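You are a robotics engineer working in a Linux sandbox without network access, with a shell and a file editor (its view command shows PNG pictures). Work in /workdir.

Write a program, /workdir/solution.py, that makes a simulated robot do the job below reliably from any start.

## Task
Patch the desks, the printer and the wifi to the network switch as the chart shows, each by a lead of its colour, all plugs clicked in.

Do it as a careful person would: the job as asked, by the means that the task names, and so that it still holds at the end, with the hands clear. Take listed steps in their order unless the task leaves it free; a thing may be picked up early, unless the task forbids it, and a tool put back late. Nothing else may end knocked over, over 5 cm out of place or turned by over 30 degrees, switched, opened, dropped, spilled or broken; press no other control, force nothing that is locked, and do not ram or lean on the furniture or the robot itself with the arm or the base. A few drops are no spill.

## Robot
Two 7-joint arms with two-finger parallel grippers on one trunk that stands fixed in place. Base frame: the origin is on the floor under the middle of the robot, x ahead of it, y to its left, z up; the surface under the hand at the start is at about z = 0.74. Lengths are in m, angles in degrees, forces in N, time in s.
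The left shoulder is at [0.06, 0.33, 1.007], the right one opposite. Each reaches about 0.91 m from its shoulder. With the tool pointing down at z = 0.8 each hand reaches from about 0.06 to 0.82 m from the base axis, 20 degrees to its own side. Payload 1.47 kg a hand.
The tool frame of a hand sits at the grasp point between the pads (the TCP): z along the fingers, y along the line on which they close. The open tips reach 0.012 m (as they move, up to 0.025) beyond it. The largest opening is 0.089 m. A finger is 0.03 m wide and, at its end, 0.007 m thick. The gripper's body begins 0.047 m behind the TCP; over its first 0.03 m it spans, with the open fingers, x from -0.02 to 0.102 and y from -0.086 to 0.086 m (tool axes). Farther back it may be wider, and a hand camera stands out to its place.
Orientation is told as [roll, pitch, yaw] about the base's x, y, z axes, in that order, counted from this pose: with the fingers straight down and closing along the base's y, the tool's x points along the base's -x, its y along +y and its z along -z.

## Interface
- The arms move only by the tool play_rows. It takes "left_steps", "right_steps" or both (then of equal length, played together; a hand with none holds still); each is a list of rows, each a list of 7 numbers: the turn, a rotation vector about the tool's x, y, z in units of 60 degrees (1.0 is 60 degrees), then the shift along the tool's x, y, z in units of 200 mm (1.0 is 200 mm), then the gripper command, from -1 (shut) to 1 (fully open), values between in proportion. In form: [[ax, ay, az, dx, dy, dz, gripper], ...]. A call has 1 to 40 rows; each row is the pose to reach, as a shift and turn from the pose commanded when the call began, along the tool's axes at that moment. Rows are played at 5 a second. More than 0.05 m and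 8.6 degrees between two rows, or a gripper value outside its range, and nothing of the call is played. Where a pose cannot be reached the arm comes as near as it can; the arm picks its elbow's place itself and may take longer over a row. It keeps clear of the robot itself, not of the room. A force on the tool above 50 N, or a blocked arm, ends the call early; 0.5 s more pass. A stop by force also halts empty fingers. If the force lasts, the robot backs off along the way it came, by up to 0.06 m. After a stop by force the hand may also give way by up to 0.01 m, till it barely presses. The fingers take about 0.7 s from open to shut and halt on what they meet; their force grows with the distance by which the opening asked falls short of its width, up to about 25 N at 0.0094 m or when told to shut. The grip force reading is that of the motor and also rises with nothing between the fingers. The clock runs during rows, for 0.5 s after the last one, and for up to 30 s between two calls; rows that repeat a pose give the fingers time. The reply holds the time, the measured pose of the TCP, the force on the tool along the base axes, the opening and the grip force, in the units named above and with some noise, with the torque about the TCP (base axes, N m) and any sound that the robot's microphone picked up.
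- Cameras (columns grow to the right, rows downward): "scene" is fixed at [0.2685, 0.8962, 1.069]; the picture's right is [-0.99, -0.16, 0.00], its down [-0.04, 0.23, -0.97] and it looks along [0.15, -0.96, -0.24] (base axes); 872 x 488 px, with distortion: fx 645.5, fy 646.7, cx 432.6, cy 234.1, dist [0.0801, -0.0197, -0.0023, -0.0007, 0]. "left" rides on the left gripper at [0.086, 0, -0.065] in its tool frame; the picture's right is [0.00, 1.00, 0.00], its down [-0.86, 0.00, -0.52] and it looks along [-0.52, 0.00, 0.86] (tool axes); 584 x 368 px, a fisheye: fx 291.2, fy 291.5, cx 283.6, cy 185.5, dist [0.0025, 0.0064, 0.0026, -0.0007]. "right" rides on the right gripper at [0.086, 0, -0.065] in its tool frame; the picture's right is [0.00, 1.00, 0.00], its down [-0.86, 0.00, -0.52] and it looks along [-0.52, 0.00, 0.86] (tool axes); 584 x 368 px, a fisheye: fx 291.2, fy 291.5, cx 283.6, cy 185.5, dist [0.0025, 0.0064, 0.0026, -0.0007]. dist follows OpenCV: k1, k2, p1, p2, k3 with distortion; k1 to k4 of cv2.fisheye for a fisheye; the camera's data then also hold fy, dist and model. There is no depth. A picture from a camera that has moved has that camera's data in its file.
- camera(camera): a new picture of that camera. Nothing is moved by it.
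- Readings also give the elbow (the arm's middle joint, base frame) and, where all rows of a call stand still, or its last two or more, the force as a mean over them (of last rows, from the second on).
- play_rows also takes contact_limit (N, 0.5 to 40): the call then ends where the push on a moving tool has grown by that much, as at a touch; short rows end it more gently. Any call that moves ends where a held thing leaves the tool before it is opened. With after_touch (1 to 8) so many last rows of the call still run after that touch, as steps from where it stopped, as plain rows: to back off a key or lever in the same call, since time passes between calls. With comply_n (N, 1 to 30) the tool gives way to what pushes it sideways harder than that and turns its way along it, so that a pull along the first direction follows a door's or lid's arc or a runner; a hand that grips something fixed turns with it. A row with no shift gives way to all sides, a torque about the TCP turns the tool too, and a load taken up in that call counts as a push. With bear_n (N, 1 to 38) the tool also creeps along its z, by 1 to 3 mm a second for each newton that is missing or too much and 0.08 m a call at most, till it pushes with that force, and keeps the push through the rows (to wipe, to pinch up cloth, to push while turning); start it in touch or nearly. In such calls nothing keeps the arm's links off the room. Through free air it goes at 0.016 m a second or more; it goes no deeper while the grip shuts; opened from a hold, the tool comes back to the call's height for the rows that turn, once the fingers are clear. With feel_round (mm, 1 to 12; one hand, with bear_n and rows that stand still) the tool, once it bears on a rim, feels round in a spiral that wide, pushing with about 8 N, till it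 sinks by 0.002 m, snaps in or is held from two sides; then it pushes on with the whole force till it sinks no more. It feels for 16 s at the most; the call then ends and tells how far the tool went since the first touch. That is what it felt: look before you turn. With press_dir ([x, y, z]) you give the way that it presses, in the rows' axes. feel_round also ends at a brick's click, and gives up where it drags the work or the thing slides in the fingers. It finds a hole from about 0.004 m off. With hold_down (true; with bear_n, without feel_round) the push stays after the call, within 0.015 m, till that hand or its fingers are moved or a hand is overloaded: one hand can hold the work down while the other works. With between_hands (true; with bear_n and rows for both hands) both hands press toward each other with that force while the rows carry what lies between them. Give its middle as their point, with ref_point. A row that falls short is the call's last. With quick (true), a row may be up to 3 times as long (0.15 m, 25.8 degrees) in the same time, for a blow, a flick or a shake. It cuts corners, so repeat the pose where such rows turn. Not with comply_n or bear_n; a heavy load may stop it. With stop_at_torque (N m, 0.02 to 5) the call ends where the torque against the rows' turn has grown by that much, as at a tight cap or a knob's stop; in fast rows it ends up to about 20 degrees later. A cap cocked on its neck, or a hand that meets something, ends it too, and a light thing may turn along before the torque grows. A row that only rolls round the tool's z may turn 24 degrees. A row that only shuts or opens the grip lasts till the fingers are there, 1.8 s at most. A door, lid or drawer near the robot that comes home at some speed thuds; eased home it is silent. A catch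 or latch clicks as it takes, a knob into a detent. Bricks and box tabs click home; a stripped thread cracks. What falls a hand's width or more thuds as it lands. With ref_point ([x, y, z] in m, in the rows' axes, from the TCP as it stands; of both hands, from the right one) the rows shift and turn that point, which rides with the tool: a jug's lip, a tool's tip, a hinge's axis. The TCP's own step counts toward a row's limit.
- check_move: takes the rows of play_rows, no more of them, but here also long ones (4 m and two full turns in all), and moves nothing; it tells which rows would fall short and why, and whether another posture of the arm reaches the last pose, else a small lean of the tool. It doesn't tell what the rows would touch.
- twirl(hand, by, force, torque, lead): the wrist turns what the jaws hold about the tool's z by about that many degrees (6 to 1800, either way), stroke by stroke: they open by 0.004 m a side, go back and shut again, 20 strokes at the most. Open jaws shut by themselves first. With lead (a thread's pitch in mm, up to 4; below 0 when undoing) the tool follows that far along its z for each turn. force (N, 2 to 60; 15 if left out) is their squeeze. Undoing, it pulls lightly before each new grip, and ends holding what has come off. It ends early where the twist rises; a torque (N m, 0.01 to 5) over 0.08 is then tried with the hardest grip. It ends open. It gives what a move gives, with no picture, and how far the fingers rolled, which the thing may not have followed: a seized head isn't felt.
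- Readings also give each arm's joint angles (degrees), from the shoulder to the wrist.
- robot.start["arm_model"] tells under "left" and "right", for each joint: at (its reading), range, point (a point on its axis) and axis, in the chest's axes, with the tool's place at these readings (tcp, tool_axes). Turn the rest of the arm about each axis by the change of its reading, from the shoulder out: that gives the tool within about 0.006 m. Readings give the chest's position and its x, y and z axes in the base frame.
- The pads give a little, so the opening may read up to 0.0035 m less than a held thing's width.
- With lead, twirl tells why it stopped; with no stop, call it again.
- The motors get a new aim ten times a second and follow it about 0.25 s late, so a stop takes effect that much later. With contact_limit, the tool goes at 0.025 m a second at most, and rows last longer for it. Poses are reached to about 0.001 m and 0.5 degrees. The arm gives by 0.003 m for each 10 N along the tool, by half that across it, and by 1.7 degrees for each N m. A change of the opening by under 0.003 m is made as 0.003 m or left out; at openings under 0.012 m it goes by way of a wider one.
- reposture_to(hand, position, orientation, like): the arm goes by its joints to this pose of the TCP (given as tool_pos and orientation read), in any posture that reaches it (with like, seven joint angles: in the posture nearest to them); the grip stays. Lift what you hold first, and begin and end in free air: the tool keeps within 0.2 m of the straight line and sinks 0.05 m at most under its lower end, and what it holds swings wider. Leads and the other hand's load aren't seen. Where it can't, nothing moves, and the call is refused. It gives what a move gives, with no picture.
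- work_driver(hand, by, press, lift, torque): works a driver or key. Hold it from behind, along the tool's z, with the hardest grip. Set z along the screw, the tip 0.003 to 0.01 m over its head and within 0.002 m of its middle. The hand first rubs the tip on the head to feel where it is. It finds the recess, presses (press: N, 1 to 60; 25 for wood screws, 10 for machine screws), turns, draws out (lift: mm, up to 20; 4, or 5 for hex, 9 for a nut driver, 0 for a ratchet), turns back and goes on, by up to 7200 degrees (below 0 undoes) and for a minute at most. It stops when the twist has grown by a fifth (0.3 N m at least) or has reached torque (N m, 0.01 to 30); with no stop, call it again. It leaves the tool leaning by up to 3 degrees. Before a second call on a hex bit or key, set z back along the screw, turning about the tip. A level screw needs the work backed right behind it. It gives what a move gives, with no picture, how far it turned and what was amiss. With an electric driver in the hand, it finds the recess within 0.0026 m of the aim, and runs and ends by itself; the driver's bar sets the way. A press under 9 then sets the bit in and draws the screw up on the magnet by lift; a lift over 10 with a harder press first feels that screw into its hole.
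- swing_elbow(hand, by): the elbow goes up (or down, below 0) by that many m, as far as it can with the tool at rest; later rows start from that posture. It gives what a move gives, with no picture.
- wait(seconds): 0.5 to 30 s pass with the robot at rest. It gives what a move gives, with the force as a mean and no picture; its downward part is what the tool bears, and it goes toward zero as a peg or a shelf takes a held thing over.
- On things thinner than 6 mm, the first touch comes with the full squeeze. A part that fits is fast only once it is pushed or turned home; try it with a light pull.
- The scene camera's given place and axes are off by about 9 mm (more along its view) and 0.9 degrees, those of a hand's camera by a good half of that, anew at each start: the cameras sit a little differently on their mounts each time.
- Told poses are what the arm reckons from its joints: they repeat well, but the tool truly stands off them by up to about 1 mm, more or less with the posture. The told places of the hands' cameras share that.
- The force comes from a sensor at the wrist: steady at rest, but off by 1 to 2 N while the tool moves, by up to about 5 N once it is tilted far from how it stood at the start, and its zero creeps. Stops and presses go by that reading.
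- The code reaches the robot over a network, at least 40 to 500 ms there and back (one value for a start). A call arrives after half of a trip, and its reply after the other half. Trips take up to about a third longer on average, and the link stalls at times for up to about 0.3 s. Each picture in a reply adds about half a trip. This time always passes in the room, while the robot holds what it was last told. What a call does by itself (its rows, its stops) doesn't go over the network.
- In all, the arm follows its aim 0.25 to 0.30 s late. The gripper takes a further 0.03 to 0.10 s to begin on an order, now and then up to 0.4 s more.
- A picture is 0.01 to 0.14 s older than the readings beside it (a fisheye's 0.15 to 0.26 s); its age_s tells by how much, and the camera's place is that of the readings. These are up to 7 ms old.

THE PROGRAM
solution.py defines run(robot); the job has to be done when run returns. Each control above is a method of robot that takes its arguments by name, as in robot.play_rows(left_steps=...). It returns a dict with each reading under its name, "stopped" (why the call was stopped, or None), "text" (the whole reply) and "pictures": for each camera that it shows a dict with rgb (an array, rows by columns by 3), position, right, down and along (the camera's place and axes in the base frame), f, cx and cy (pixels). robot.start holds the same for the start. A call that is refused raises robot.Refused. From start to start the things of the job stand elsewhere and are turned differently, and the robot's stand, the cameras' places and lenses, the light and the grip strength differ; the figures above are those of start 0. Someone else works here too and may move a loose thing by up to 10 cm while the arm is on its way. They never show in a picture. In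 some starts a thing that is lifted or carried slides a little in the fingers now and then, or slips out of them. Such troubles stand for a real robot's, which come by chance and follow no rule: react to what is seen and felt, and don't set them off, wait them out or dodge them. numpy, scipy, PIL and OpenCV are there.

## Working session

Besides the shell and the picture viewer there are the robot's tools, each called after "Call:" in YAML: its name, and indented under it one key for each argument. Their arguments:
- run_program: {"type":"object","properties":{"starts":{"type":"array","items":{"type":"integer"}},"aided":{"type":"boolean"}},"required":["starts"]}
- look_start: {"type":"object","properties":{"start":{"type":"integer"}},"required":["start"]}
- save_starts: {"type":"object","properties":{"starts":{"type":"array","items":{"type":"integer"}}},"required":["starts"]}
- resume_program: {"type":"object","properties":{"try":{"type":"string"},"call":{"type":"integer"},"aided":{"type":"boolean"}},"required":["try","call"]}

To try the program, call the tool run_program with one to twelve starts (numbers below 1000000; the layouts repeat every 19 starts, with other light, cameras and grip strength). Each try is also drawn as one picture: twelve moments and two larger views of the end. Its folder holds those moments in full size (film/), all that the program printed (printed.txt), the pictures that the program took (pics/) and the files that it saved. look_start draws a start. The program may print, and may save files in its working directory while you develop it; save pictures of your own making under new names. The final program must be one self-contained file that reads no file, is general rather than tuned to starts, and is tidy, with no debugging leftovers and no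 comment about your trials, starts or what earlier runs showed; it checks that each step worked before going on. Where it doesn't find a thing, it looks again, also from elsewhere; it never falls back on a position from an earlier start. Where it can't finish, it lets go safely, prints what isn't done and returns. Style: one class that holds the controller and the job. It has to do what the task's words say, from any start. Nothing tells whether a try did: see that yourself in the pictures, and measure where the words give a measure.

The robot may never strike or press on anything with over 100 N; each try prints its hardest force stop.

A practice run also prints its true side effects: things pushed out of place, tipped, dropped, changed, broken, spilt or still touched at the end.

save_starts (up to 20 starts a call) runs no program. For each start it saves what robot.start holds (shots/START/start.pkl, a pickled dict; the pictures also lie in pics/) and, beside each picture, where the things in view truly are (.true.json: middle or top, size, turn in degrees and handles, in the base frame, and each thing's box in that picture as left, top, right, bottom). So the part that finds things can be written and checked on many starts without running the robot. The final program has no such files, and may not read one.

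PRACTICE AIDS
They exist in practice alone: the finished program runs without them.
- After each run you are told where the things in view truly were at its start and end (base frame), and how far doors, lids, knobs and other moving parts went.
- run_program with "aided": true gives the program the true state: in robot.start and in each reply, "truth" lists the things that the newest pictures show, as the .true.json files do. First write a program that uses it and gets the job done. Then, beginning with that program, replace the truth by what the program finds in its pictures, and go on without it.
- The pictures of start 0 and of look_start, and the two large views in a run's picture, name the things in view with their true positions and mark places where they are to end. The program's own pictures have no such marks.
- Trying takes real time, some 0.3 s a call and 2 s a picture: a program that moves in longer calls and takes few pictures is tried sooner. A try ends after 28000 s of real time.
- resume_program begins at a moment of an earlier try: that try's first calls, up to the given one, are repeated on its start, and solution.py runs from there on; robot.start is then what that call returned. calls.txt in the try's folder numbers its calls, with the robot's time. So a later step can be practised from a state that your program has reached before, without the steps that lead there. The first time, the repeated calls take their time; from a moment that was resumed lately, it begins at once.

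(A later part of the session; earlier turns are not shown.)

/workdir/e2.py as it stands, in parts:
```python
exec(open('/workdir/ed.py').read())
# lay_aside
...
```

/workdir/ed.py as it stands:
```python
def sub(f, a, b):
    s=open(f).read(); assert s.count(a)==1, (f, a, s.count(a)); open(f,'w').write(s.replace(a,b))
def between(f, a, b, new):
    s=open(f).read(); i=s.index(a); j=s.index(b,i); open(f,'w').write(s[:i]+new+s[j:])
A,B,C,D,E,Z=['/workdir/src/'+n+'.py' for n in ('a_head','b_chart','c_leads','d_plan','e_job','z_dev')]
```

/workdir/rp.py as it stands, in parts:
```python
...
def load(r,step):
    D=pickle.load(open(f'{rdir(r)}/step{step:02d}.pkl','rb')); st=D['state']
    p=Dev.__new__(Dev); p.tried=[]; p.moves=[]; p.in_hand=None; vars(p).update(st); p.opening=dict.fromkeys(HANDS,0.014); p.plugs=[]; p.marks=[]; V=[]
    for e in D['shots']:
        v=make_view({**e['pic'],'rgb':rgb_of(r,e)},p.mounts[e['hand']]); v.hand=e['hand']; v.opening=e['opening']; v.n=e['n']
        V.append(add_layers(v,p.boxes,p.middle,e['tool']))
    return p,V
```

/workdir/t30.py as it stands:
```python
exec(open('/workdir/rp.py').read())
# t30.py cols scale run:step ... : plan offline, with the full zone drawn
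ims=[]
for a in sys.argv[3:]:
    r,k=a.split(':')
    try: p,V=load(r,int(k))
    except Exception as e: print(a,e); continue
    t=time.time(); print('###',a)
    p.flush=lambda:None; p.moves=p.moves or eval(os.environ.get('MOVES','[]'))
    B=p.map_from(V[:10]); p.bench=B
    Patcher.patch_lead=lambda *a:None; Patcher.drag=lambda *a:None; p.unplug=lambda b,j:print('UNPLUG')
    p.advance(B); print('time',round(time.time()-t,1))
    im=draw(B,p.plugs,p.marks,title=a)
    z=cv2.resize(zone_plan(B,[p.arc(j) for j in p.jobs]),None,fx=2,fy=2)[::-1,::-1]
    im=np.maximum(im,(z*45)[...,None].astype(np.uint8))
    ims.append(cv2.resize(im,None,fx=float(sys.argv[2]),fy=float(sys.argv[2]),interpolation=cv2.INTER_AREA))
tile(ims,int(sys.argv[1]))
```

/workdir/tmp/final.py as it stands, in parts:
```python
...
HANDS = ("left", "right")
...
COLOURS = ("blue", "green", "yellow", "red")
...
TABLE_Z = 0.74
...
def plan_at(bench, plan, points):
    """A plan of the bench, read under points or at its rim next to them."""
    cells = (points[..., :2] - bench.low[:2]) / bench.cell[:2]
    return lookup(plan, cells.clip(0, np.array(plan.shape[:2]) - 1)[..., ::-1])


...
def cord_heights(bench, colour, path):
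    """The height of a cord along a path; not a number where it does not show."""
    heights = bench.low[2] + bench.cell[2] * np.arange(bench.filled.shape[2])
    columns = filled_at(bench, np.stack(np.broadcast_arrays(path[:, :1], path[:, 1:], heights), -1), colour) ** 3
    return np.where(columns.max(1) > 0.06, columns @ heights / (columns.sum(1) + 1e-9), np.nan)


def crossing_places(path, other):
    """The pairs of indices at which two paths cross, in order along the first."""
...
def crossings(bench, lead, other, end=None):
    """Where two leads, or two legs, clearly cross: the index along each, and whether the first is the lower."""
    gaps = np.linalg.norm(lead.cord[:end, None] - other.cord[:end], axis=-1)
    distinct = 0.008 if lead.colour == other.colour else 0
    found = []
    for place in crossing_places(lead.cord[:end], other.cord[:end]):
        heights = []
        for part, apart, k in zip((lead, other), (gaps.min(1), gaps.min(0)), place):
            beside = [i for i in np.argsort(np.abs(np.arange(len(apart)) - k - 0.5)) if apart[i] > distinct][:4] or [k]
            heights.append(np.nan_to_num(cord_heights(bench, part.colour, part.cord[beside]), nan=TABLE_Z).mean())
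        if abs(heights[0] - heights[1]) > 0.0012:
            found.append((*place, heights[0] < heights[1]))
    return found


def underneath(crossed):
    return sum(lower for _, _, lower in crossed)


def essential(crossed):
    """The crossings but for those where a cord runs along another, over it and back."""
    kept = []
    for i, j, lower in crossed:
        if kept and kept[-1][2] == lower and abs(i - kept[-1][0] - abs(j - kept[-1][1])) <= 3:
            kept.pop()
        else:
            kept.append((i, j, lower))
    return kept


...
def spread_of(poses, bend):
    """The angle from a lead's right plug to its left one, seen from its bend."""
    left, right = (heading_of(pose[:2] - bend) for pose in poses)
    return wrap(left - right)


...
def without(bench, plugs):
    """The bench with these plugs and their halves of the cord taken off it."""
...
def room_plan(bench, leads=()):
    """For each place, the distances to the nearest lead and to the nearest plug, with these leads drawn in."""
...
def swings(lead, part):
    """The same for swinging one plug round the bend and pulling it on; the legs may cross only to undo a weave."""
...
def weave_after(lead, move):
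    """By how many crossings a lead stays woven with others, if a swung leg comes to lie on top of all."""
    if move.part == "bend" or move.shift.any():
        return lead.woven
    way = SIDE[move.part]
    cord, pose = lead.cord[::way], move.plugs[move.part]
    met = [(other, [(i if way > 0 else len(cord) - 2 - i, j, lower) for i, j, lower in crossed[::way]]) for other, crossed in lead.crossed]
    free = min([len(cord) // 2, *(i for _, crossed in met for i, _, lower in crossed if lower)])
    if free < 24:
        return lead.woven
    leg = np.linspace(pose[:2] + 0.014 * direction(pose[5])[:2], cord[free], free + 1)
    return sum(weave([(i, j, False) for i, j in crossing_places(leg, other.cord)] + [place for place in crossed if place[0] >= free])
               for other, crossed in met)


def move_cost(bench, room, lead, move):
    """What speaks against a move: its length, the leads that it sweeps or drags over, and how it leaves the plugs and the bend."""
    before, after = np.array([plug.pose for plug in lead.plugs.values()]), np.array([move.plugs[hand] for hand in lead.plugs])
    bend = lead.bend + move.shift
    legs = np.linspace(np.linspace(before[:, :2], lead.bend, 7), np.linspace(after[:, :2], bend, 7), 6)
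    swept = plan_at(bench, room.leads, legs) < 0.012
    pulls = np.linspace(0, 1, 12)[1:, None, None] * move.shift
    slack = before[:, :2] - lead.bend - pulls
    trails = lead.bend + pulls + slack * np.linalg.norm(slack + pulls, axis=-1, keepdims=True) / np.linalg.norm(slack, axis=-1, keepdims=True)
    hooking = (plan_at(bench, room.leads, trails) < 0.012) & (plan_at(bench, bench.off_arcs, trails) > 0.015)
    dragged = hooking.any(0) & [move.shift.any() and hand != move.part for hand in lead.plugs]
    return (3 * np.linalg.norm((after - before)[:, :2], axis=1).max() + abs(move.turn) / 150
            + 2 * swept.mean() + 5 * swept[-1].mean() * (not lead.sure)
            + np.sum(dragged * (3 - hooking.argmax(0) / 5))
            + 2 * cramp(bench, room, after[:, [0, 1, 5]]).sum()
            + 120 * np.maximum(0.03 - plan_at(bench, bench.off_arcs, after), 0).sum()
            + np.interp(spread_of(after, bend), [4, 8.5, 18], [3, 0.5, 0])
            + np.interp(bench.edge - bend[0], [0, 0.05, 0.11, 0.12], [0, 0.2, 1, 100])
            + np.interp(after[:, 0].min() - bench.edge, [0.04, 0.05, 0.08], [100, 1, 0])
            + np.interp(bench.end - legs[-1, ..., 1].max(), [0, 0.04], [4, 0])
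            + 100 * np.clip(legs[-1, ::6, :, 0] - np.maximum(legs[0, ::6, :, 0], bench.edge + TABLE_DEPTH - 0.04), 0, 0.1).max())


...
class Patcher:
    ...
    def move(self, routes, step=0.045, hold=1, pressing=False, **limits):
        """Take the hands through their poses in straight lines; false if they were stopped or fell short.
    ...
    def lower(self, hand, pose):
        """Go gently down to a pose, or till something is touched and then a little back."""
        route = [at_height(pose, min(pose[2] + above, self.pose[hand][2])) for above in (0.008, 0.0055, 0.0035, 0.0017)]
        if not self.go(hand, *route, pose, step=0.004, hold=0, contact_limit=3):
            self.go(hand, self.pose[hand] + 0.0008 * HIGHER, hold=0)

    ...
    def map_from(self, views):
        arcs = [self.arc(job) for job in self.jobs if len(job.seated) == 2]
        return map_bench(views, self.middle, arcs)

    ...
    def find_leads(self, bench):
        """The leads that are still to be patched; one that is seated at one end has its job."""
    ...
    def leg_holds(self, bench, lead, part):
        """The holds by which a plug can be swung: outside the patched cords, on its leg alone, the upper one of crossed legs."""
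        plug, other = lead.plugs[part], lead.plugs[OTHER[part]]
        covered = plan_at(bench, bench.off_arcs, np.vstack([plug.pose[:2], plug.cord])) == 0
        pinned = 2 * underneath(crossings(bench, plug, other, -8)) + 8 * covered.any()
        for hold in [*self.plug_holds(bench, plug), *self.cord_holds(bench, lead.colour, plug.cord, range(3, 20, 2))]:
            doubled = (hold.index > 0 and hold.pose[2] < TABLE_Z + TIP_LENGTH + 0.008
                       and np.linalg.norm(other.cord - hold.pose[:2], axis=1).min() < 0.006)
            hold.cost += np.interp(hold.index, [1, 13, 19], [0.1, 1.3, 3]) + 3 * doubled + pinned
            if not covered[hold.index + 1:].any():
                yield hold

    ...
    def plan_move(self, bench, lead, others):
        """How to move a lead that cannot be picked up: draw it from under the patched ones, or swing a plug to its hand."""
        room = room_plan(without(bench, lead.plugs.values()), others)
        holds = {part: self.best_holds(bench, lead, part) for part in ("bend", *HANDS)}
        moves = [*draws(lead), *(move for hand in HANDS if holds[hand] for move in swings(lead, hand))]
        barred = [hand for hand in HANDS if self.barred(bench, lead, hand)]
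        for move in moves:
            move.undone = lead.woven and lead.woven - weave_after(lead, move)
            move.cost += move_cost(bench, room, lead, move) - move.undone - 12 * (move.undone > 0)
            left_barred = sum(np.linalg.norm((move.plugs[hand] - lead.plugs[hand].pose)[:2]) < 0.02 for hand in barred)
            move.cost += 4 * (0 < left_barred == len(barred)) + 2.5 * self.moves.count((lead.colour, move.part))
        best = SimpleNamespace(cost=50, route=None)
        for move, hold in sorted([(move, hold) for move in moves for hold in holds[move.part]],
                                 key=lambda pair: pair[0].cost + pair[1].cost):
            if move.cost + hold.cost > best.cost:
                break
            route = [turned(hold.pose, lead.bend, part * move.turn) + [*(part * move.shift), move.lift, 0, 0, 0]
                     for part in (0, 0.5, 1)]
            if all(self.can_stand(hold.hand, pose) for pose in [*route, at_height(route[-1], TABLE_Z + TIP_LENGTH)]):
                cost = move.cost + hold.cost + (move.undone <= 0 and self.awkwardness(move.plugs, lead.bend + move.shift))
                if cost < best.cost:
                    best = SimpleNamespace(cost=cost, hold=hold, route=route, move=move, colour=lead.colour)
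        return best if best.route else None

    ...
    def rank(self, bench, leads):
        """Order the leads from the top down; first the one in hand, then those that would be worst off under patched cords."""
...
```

View /workdir/tmp/a.png

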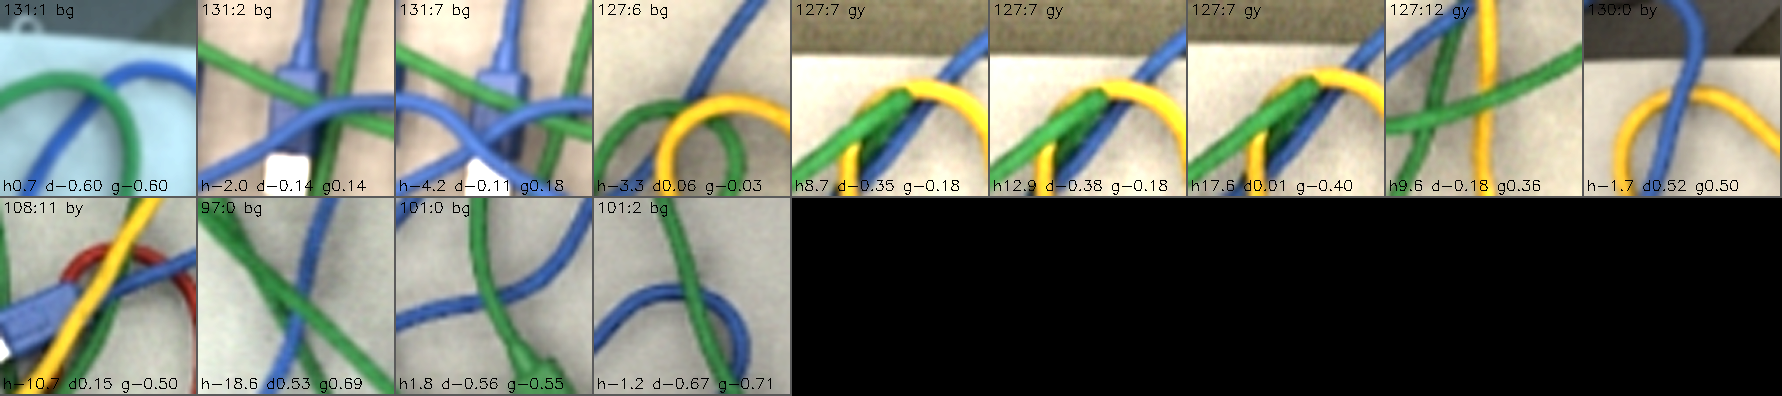

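```bash
cd /workdir && cat > e3.py <<'E'
exec(open('/workdir/ed.py').read())
sub(C,'''    """Where two leads, or two legs, clearly cross: the index along each, and whether the first is the lower."""''',
'''    """Where two leads, or two legs, clearly cross: the index along each, and whether the first is the lower.

    The upper cord lies higher, and its colour runs on unbroken.
    """''')
sub(C,'''            heights.append(np.nan_to_num(cord_heights(bench, part.colour, part.cord[beside]), nan=TABLE_Z).mean())
        if abs(heights[0] - heights[1]) > 0.0012:''','''            height = np.nan_to_num(cord_heights(bench, part.colour, part.cord[beside]), nan=TABLE_Z).mean()
            through = part.cord[max(k - 1, 0):k + 3]
            unbroken = plan_at(bench, bench.plans, np.linspace(through[:-1], through[1:], 4))[..., part.colour].min()
            heights.append(height + 0.0065 * unbroken * (not distinct))
        if abs(heights[0] - heights[1]) > 0.0011:''')
sub(C,'''        if kept and kept[-1][2] == lower and abs(i - kept[-1][0] - abs(j - kept[-1][1])) <= 3:
''','''        if (kept and kept[-1][2] == lower and abs(i - kept[-1][0] - abs(j - kept[-1][1])) <= 3
                and all(below == lower for _, k, below in crossed if (k - j) * (k - kept[-1][1]) < 0)):
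''')
sub(D,"np.interp(spread_of(after, bend), [4","np.interp(abs(spread_of(after, bend)), [4")
E
python3 e3.py; python3 t30.py 3 0.7 031_127:0 031_127:1 031_127:2 030_108:1 028_89:2 031_131:1 | grep -E "###|under|PATCH|DRAG|Error" | cut -c1-150
```

```text
### 031_127:0
  under b0.22/g:11o22,19o56,55u44,64o32 WOVEN b0.22/y:17o51,26o37 y0.17/g:42o48,54u59 WOVEN
  DRAG unweavel blue {hold={hand=left pose=[0.4770 0.0974 0.7703 0.0 0.0 -39.0] opening=0.0220 core=0.0160 index=-1 cost=0.9988} route=([0.4770 0.0974
### 031_127:1
  under b0.22/g:56u45,65o32 WOVEN y0.15/g:41o48,55u60 WOVEN
  DRAG unweaver green {hold={hand=right pose=[0.4754 0.1499 0.7678 0.0 0.0 -19.7] opening=0.0140 core=0.0080 index=9 cost=2.1374} route=([0.4754 0.149
### 031_127:2
  under b0.21/g:58u39,58u40,58u41,65o31,73u60 WOVEN g0.14/g:83o19 g0.14/r:74o32,82o50 y0.15/g:41o43,48u50 WOVEN
  DRAG unweaver green {hold={hand=right pose=[0.4314 0.0270 0.7687 0.0 0.0 -78.2] opening=0.0140 core=0.0080 index=7 cost=1.0711} route=([0.4314 0.027
### 030_108:1
  under b0.22/g:56u44,64o33 WOVEN y0.17/g:42o49,54u61 WOVEN
  DRAG unweaver green {hold={hand=left pose=[0.4860 0.1418 0.7700 0.0 0.0 -16.5] opening=0.0140 core=0.0080 index=7 cost=1.4347} route=([0.4860 0.1418
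### 028_89:2
  under b0.19/g:56u38,64o50 WOVEN y0.17/g:42o34
  DRAG unweaver blue {hold={hand=left pose=[0.4178 0.0832 0.7674 0.0 0.0 -43.0] opening=0.0200 core=0.0080 index=3 cost=0.3769} route=([0.4178 0.0832 
### 031_131:1
  under b-0.09/g:46u39
  DRAG draw green {hold={hand=right pose=[0.4213 -0.1244 0.7638 0.0 0.0 -13.6] opening=0.0200 core=0.0080 index=-11 cost=0.6791} route=([0.4213 -0.124
```

View /workdir/tmp/a.png

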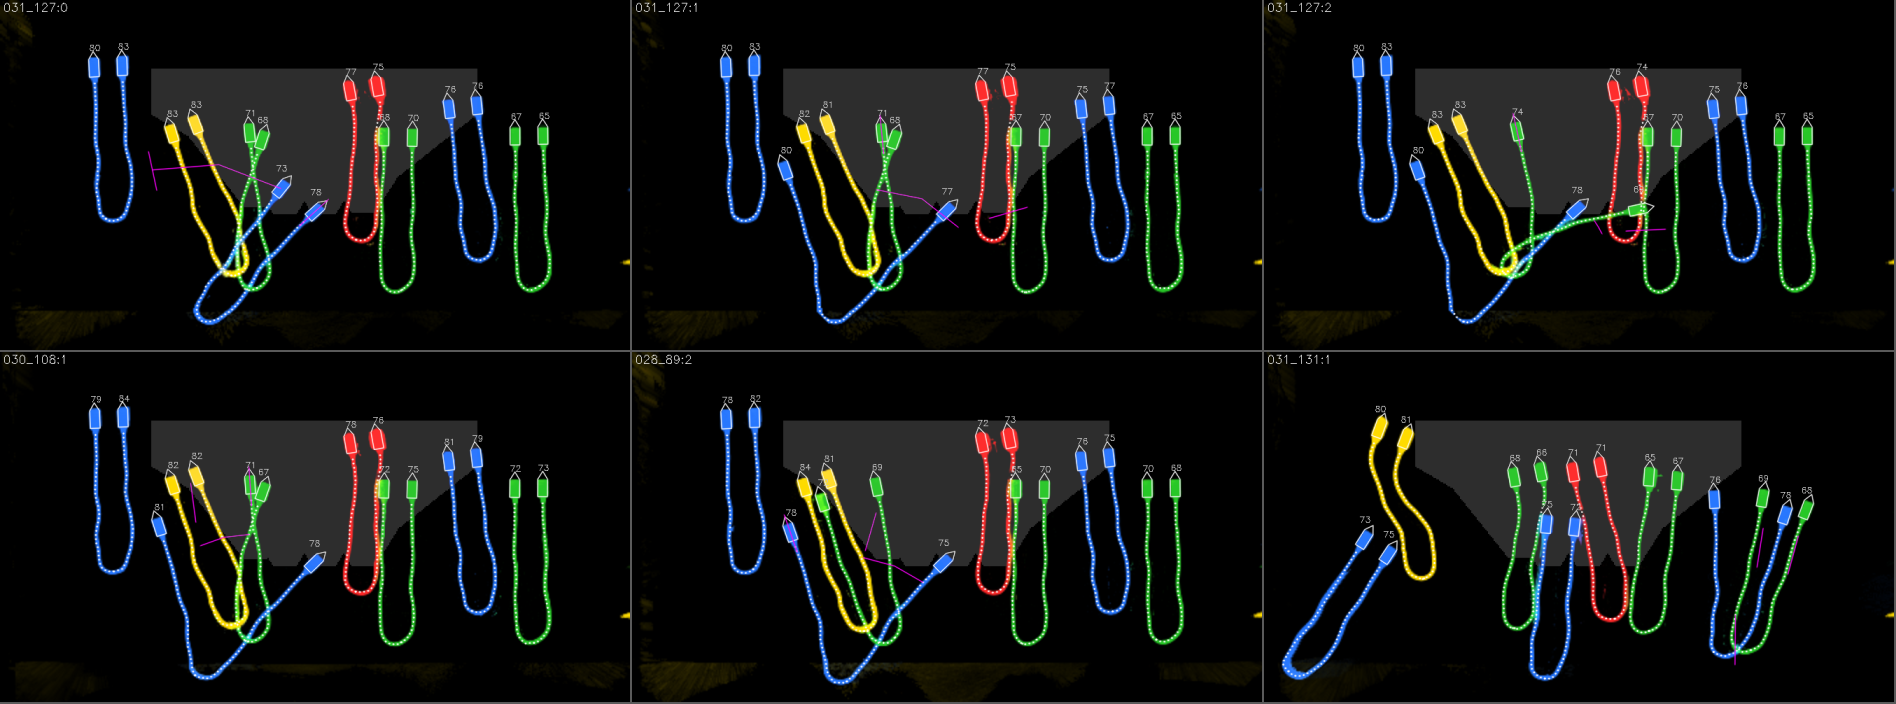

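```bash
cd /workdir && cat > t50.py <<'E'
exec(open('/workdir/rp.py').read())
import io
for a in sys.argv[1:]:
    r,k=a.split(':'); p,V=load(r,int(k)); p.flush=lambda:None
    with contextlib.redirect_stdout(io.StringIO()): B=p.map_from(V[:10]); L=p.rank(B,p.find_leads(B))
    w0=weave
    for l in L:
        if not l.woven: continue
        room=room_plan(without(B,l.plugs.values()),[o for o in L if o is not l])
        for h in HANDS:
            for m in swings(l,h):
                log=[]
                def weave(c): log.append(','.join(f"{i}{'u' if u else 'o'}{j}" for i,j,u in c)); return w0(c)
                u=l.woven-weave_after(l,m); weave=w0
                if u>0: print(a,COLOURS[l.colour],h,m.turn,u,round(m.cost+move_cost(B,room,l,m),1),log)
E
python3 t50.py 031_127:1 031_127:2 | cut -c1-150
```

```text
031_127:1 green right 33.0 2 7.4 ['38o56,51u65', '35u41']
031_127:1 green right 30.0 2 7.0 ['38o56,51u65', '35u41']
031_127:1 green right 27.0 2 5.7 ['38o56,51u65', '35u41']
031_127:1 green right 24.0 2 7.1 ['38o56,51u65', '35u41']
031_127:1 green right -51.0 2 3.4 ['28o64,38o56,51u65', '34o42,34o43,34o44,35u41']
031_127:1 green right -54.0 2 3.4 ['29o63,38o56,51u65', '34o42,35u41']
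031_127:1 green right -57.0 2 3.4 ['29o62,38o56,51u65', '34o42,35u41']
031_127:1 green right -60.0 2 3.5 ['30o61,38o56,51u65', '34o42,35u41']
031_127:1 green right -63.0 2 3.7 ['30o61,38o56,51u65', '34o42,35u41']
031_127:1 green right -66.0 2 3.7 ['30o61,38o56,51u65', '34o42,35u41']
031_127:1 green right -69.0 2 3.6 ['31o60,38o56,51u65', '34o42,35u41']
031_127:1 green right -72.0 2 3.6 ['31o60,38o56,51u65', '34o42,35u41']
031_127:1 green right -75.0 2 4.0 ['31o60,38o56,51u65', '34o42,35u41']
031_127:1 green right -78.0 2 4.5 ['31o60,38o56,51u65', '34o42,35u41']
031_127:1 green right -93.0 2 102.9 ['32o59,38o56,51u65', '34o42,35u41']
031_127:2 green right 90.0 3 8.5 ['42o58,43o58,44o58,52u65', '', '40u41', '']
031_127:2 green right 87.0 3 7.7 ['42o58,43o58,44o58,52u65', '', '40u41', '']
031_127:2 green right 84.0 3 7.9 ['42o58,43o58,44o58,52u65', '', '40u41', '']
031_127:2 green right 81.0 1 8.3 ['42o58,43o58,44o58,52u65', '', '3o75,40u41', '']
031_127:2 green right 78.0 1 8.1 ['42o58,43o58,44o58,52u65', '', '11o69,40u41', '']
031_127:2 green right 75.0 1 6.4 ['42o58,43o58,44o58,52u65', '', '16o65,40u41', '']
031_127:2 green right 72.0 1 5.2 ['42o58,43o58,44o58,52u65', '', '19o62,40u41', '']
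031_127:2 green right 69.0 1 4.9 ['42o58,43o58,44o58,52u65', '', '22o59,40u41', '']
031_127:2 green right 66.0 1 6.0 ['42o58,43o58,44o58,52u65', '', '23o58,40u41', '']
031_127:2 green right 63.0 1 7.1 ['42o58,43o58,44o58,52u65', '', '26o55,40u41', '']
031_127:2 green right 60.0 1 7.0 ['42o58,43o58,44o58,52u65', '', '29o53,40u41', '']
031_127:2 green right 57.0 1 6.9 ['42o58,43o58,44o58,52u65', '', '30o51,40u41', '']
031_127:2 green right 54.0 1 5.8 ['42o58,43o58,44o58,52u65', '', '31o51,40u41', '']
031_127:2 green right 51.0 1 4.3 ['42o58,43o58,44o58,52u65', '', '32o50,40u41', '']
031_127:2 green right 48.0 1 4.1 ['42o58,43o58,44o58,52u65', '', '32o50,40u41', '']
031_127:2 green right 45.0 1 2.0 ['42o58,43o58,44o58,52u65', '', '33o49,40u41', '']
031_127:2 green right 42.0 1 1.8 ['42o58,43o58,44o58,52u65', '', '33o49,40u41', '']
031_127:2 green right 39.0 1 1.7 ['42o58,43o58,44o58,52u65', '', '33o48,40u41', '']
031_127:2 green right 36.0 1 1.6 ['42o58,43o58,44o58,52u65', '', '34o48,40u41', '']
031_127:2 green right 33.0 1 1.7 ['42o58,43o58,44o58,52u65', '', '34o47,40u41', '']
031_127:2 green right 30.0 1 1.8 ['42o58,43o58,44o58,52u65', '', '34o47,40u41', '']
031_127:2 green right 27.0 1 2.1 ['42o58,43o58,44o58,52u65', '', '34o47,40u41', '']
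031_127:2 green right 24.0 1 2.5 ['42o58,43o58,44o58,52u65', '', '35o47,40u41', '']
031_127:2 green right 21.0 1 3.0 ['42o58,43o58,44o58,52u65', '', '35o46,40u41', '']
031_127:2 green right 18.0 1 3.5 ['42o58,43o58,44o58,52u65', '', '35o46,40u41', '1o21']
031_127:2 green right -9.0 3 2.6 ['36o61,42o58,43o58,44o58,52u65', '2o25', '37o44,40u41', '5o43,9o38']
```

```bash
cd /workdir && cat > e4.py <<'E'
exec(open('/workdir/ed.py').read())
between(D,'''    return sum(weave([(i, j, False)''','''

def move_cost''','''    woven = 0
    for other, crossed in met:
        after = [(i, j, False) for i, j in crossing_places(leg, other.cord)] + [place for place in crossed if place[0] >= free]
        woven += max(weave(after), weave(crossed) * (len(after) >= len(crossed)))
    return woven
''')
sub(E,"- move.undone - 12 * (move.undone > 0)","- 2.5 * move.undone - 10 * (move.undone > 0)")
E
python3 e4.py; python3 t30.py 3 0.7 031_127:1 031_127:2 031_127:7 031_127:12 031_127:15 031_127:26 | grep -E "###|under|PATCH|DRAG|Error" | cut -c1-150;  awk '/== step 16 /,/== step 17 /' runs/031_start131/out.txt | grep -E "push|inhand|< take|pick" | cut -c1-130 | paste - - | cut -c1-200
```

```text
### 031_127:1
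  under b0.22/g:56u45,65o32 WOVEN y0.15/g:41o48,55u60 WOVEN
  DRAG unweaver green {hold={hand=left pose=[0.4754 0.1499 0.7678 0.0 0.0 -19.7] opening=0.0140 core=0.0080 index=9 cost=1.9875} route=([0.4754 0.1499
### 031_127:2
  under b0.21/g:58u39,58u40,58u41,65o31,73u60 WOVEN g0.14/g:83o19 g0.14/r:74o32,82o50 y0.15/g:41o43,48u50 WOVEN
  DRAG unweaver green {hold={hand=right pose=[0.4314 0.0270 0.7687 0.0 0.0 -78.2] opening=0.0140 core=0.0080 index=7 cost=1.0711} route=([0.4314 0.027
### 031_127:7
  under b0.28/g:59o34 b0.28/y:54u40,60u47 y0.20/g:43u38,43u39,44u40,48o33 WOVEN r-0.04/g:43o26,51o18
  DRAG draw blue {hold={hand=right pose=[0.4081 -0.1621 0.7638 0.0 0.0 10.3] opening=0.0200 core=0.0080 index=-9 cost=0.3844} route=([0.4081 -0.1621 0
### 031_127:12
  under b0.28/g:55u38,61o32,70u60 WOVEN b0.28/y:54u39,60u48 g0.21/y:34u47,52o52 WOVEN
  DRAG draw green {hold={hand=left pose=[0.4113 0.1580 0.7638 0.0 0.0 -26.3] opening=0.0200 core=0.0080 index=-21 cost=1.1329} route=([0.4113 0.1580 0
### 031_127:15
  under b0.18/g:72o12,72o66 g0.11/g:32u29,32u49,34u27,34u51,36u25,36u53,41u19,41u59,43u19,43u59,48u25,48u53,50u27,50u51,52u29,52u49
  DRAG swingr blue {hold={hand=left pose=[0.4309 0.1269 0.7700 0.0 0.0 -8.6] opening=0.0200 core=0.0080 index=3 cost=0.5241} route=([0.4309 0.1269 0.8
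### 031_127:26
  under
  DRAG draw green {hold={hand=left pose=[0.4580 0.0375 0.7665 0.0 0.0 53.1] opening=0.0140 core=0.0080 index=5 cost=1.2242} route=([0.4580 0.0375 0.78
  lead green cost=-5.69 pickup=1.55 job=False sure=True l:[0.5415 0.2684 0.7467 0.0 -1.2 -87.7]/0.66 r:[0.4145 0.2224 0.7501 0.0 -	  lead red cost=-0.02 pickup=None job=False sure=True l:[0.6266 0.107
  lead green cost=4.18 pickup=None job=False sure=True l:[0.6160 0.2035 0.7469 0.0 -4.4 6.3]/0.48 r:[0.6265 0.1919 0.7467 0.0 -1.6	  lead yellow cost=6.76 pickup=None job=False sure=True l:[0.6867 0.3
  > pick B {hand=left flip=180 pose=[0.5412 0.2769 0.7702 0.0 0.0 92.3] opening=0.0280 back=0.0085 pitch=0 cost=0.4002} {colour=1 	  < take 0.0144
  < pick True	  > pick B {hand=right flip=0 pose=[0.4163 0.2338 0.7728 0.0 -8.0 -97.2] opening=0.0280 back=0.0125 pitch=8 cost=2.5416} {colour=1
  < take 0.0148	  < pick True
  > push [0.0000 0.0000 0.0005 0.0 0.0]	  < push inf
  < push_home True	  inhand a8.9 b23.3 p0.0
  > push [0.0000 0.0000 0.0005 0.0 0.0]	  < push 0.0176
  < push_home False	  inhand a5.2 b28.3 p12.4
```

View /workdir/tmp/a.png

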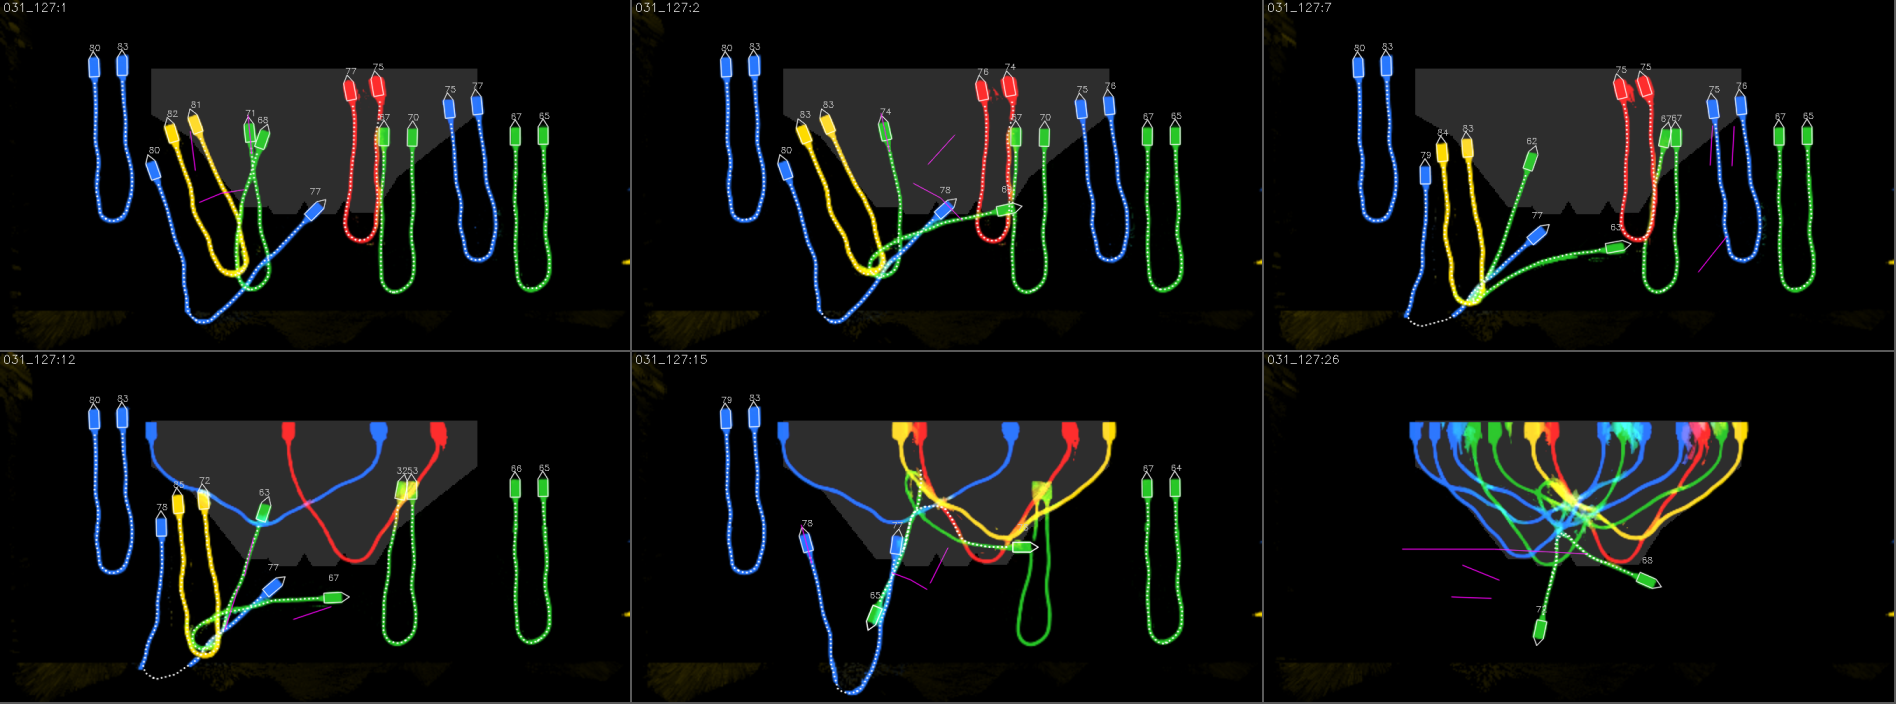

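```bash
cd /workdir && cat > e5.py <<'E'
exec(open('/workdir/ed.py').read())
sub(E,'''        """The holds by which a plug can be swung: outside the patched cords, on its leg alone, the upper one of crossed legs."""''',
'''        """The holds by which a plug can be swung: on its leg alone, the upper one of crossed legs.

        The leg may run among the patched cords only if the bend lies there.
        """''')
sub(E,'''        pinned = 2 * underneath(crossings(bench, plug, other, -8)) + 8 * covered.any()
''','''        trapped = covered[-4:].any()
        pinned = 2 * underneath(crossings(bench, plug, other, -8)) + 8 * covered[:1 if trapped else None].any()
''')
sub(E,'''            if not covered[hold.index + 1:].any():''','''            if trapped or not covered[hold.index + 1:].any():''')
sub(D,'''.sum()
            + np.interp(abs(spread_of''','''.sum() + 8 * (plan_at(bench, bench.off_arcs, bend) == 0)
            + np.interp(abs(spread_of''')
E
python3 e5.py; python3 t30.py 2 0.9 031_127:26 031_127:27 031_127:29 031_127:35 | grep -E "###|PATCH|DRAG|Error" | cut -c1-150
```

```text
### 031_127:26
  DRAG draw green {hold={hand=left pose=[0.4580 0.0375 0.7665 0.0 0.0 53.1] opening=0.0140 core=0.0080 index=5 cost=1.2242} route=([0.4580 0.0375 0.78
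### 031_127:27
  DRAG draw green {hold={hand=left pose=[0.3857 0.1002 0.7644 0.0 0.0 170.7] opening=0.0200 core=0.0080 index=-3 cost=0.5976} route=([0.3857 0.1002 0.
### 031_127:29
  DRAG swingr green {hold={hand=left pose=[0.4637 0.2652 0.7697 0.0 0.0 167.6] opening=0.0140 core=0.0080 index=3 cost=0.8537} route=([0.4637 0.2652 0
### 031_127:35
  DRAG swingr green {hold={hand=left pose=[0.5242 0.2997 0.7695 0.0 0.0 153.0] opening=0.0200 core=0.0080 index=3 cost=0.7396} route=([0.5242 0.2997 0
```

View /workdir/tmp/a.png

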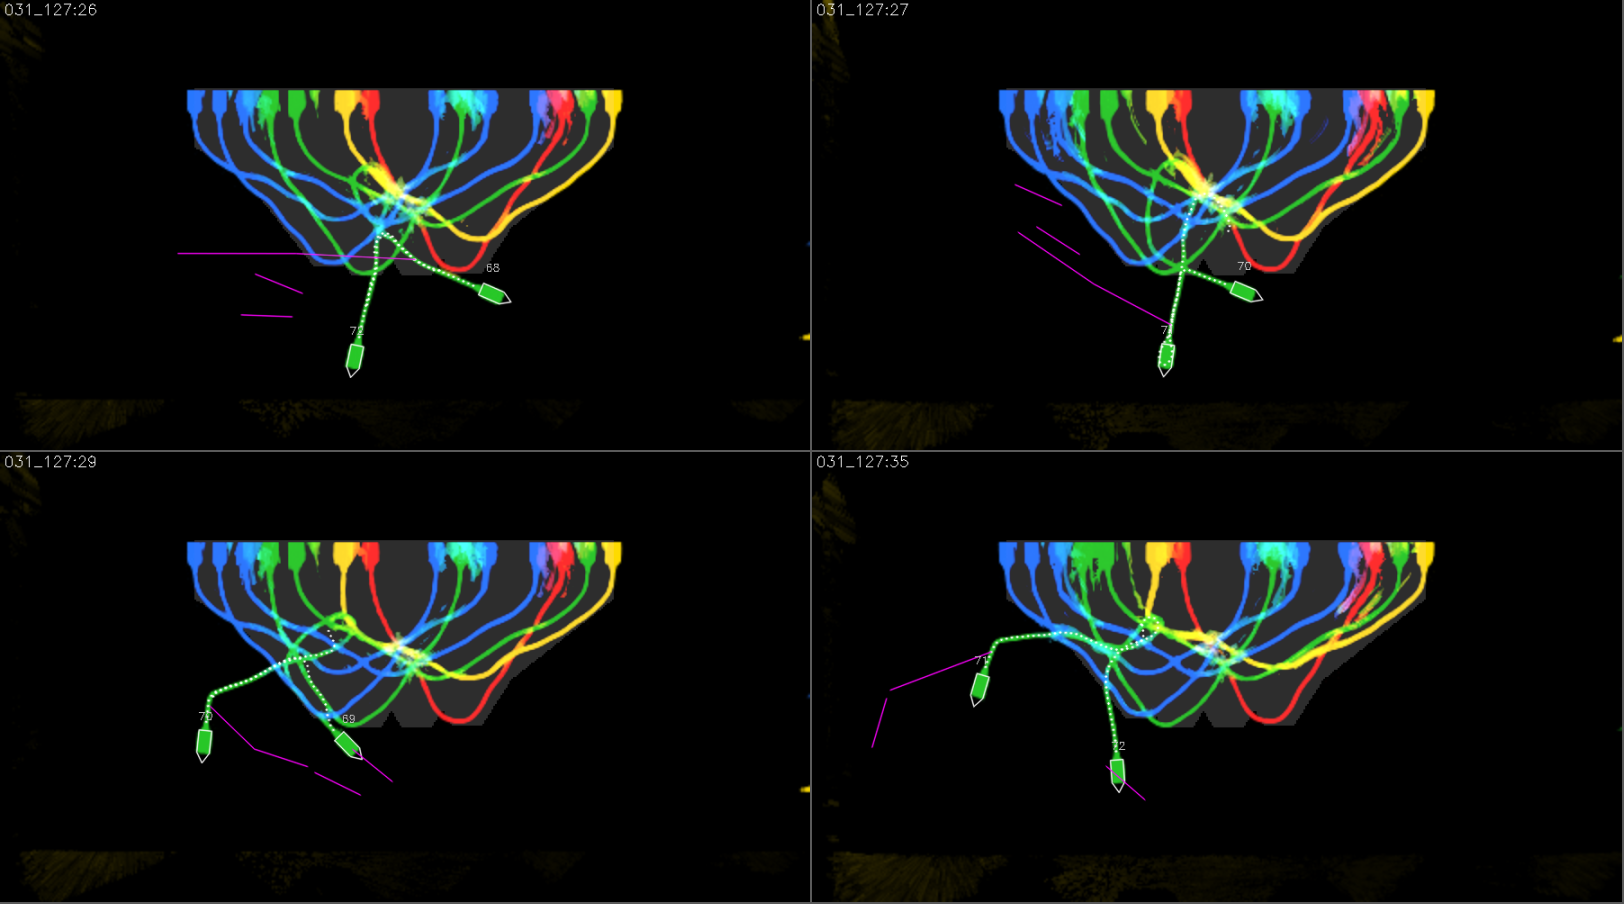

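```bash
cd /workdir && for r in 114 124 117 118 119 122 126 128 130; do python3 sm.py 031_$r | grep -E "####|snag|NO[pi]|LAY|THUD|SLIP|SHORT|w0.0|x[0-9]|TIP|w12|w[6-9]\." | sed -E 's/\([^)]*\)//g' | cut -c1-140; done; grep -ho "(hand on [a-z ]*)\|([a-z ]* on the [a-z ]*)" runs/031*/out.txt | sort | uniq -c
```

```text
##### 031_114
0 s0 PATCHG4 R w14.5 fp L w15.7 w14.8 ok x17 ok
1 s2 PATCHY6 LF w14.5 fp fp LAY_ASIDE
##### 031_124
0 s0 PATCHG4 L w14.4 fp R w14.4 ok x2 ok
7 s8 miss:y PATCHG5 R w14.4 fp L w14.4 x2 ok ok
9 s10 PATCHY6 R w14.4 fp L w14.4 x12 ok ok
11 s12 PATCHG3 L w14.7 fp R w14.4 ok x3 ok
14 s14 PATCHB1 R w12.0 snag TIP_OVER NOpick LAY_ASIDE
16 s14 PATCHB1 R w14.4 fp LF w14.4 x3 ok x2 ok
##### 031_117
##### 031_118
##### 031_119
##### 031_122
##### 031_126
8 s8 PATCHG5 L w12.0 snag snag snag NOpick LAY_ASIDE
##### 031_128
5 s6 miss:g drawG lk7>c3.1 w4.5 SHORT
##### 031_130
```

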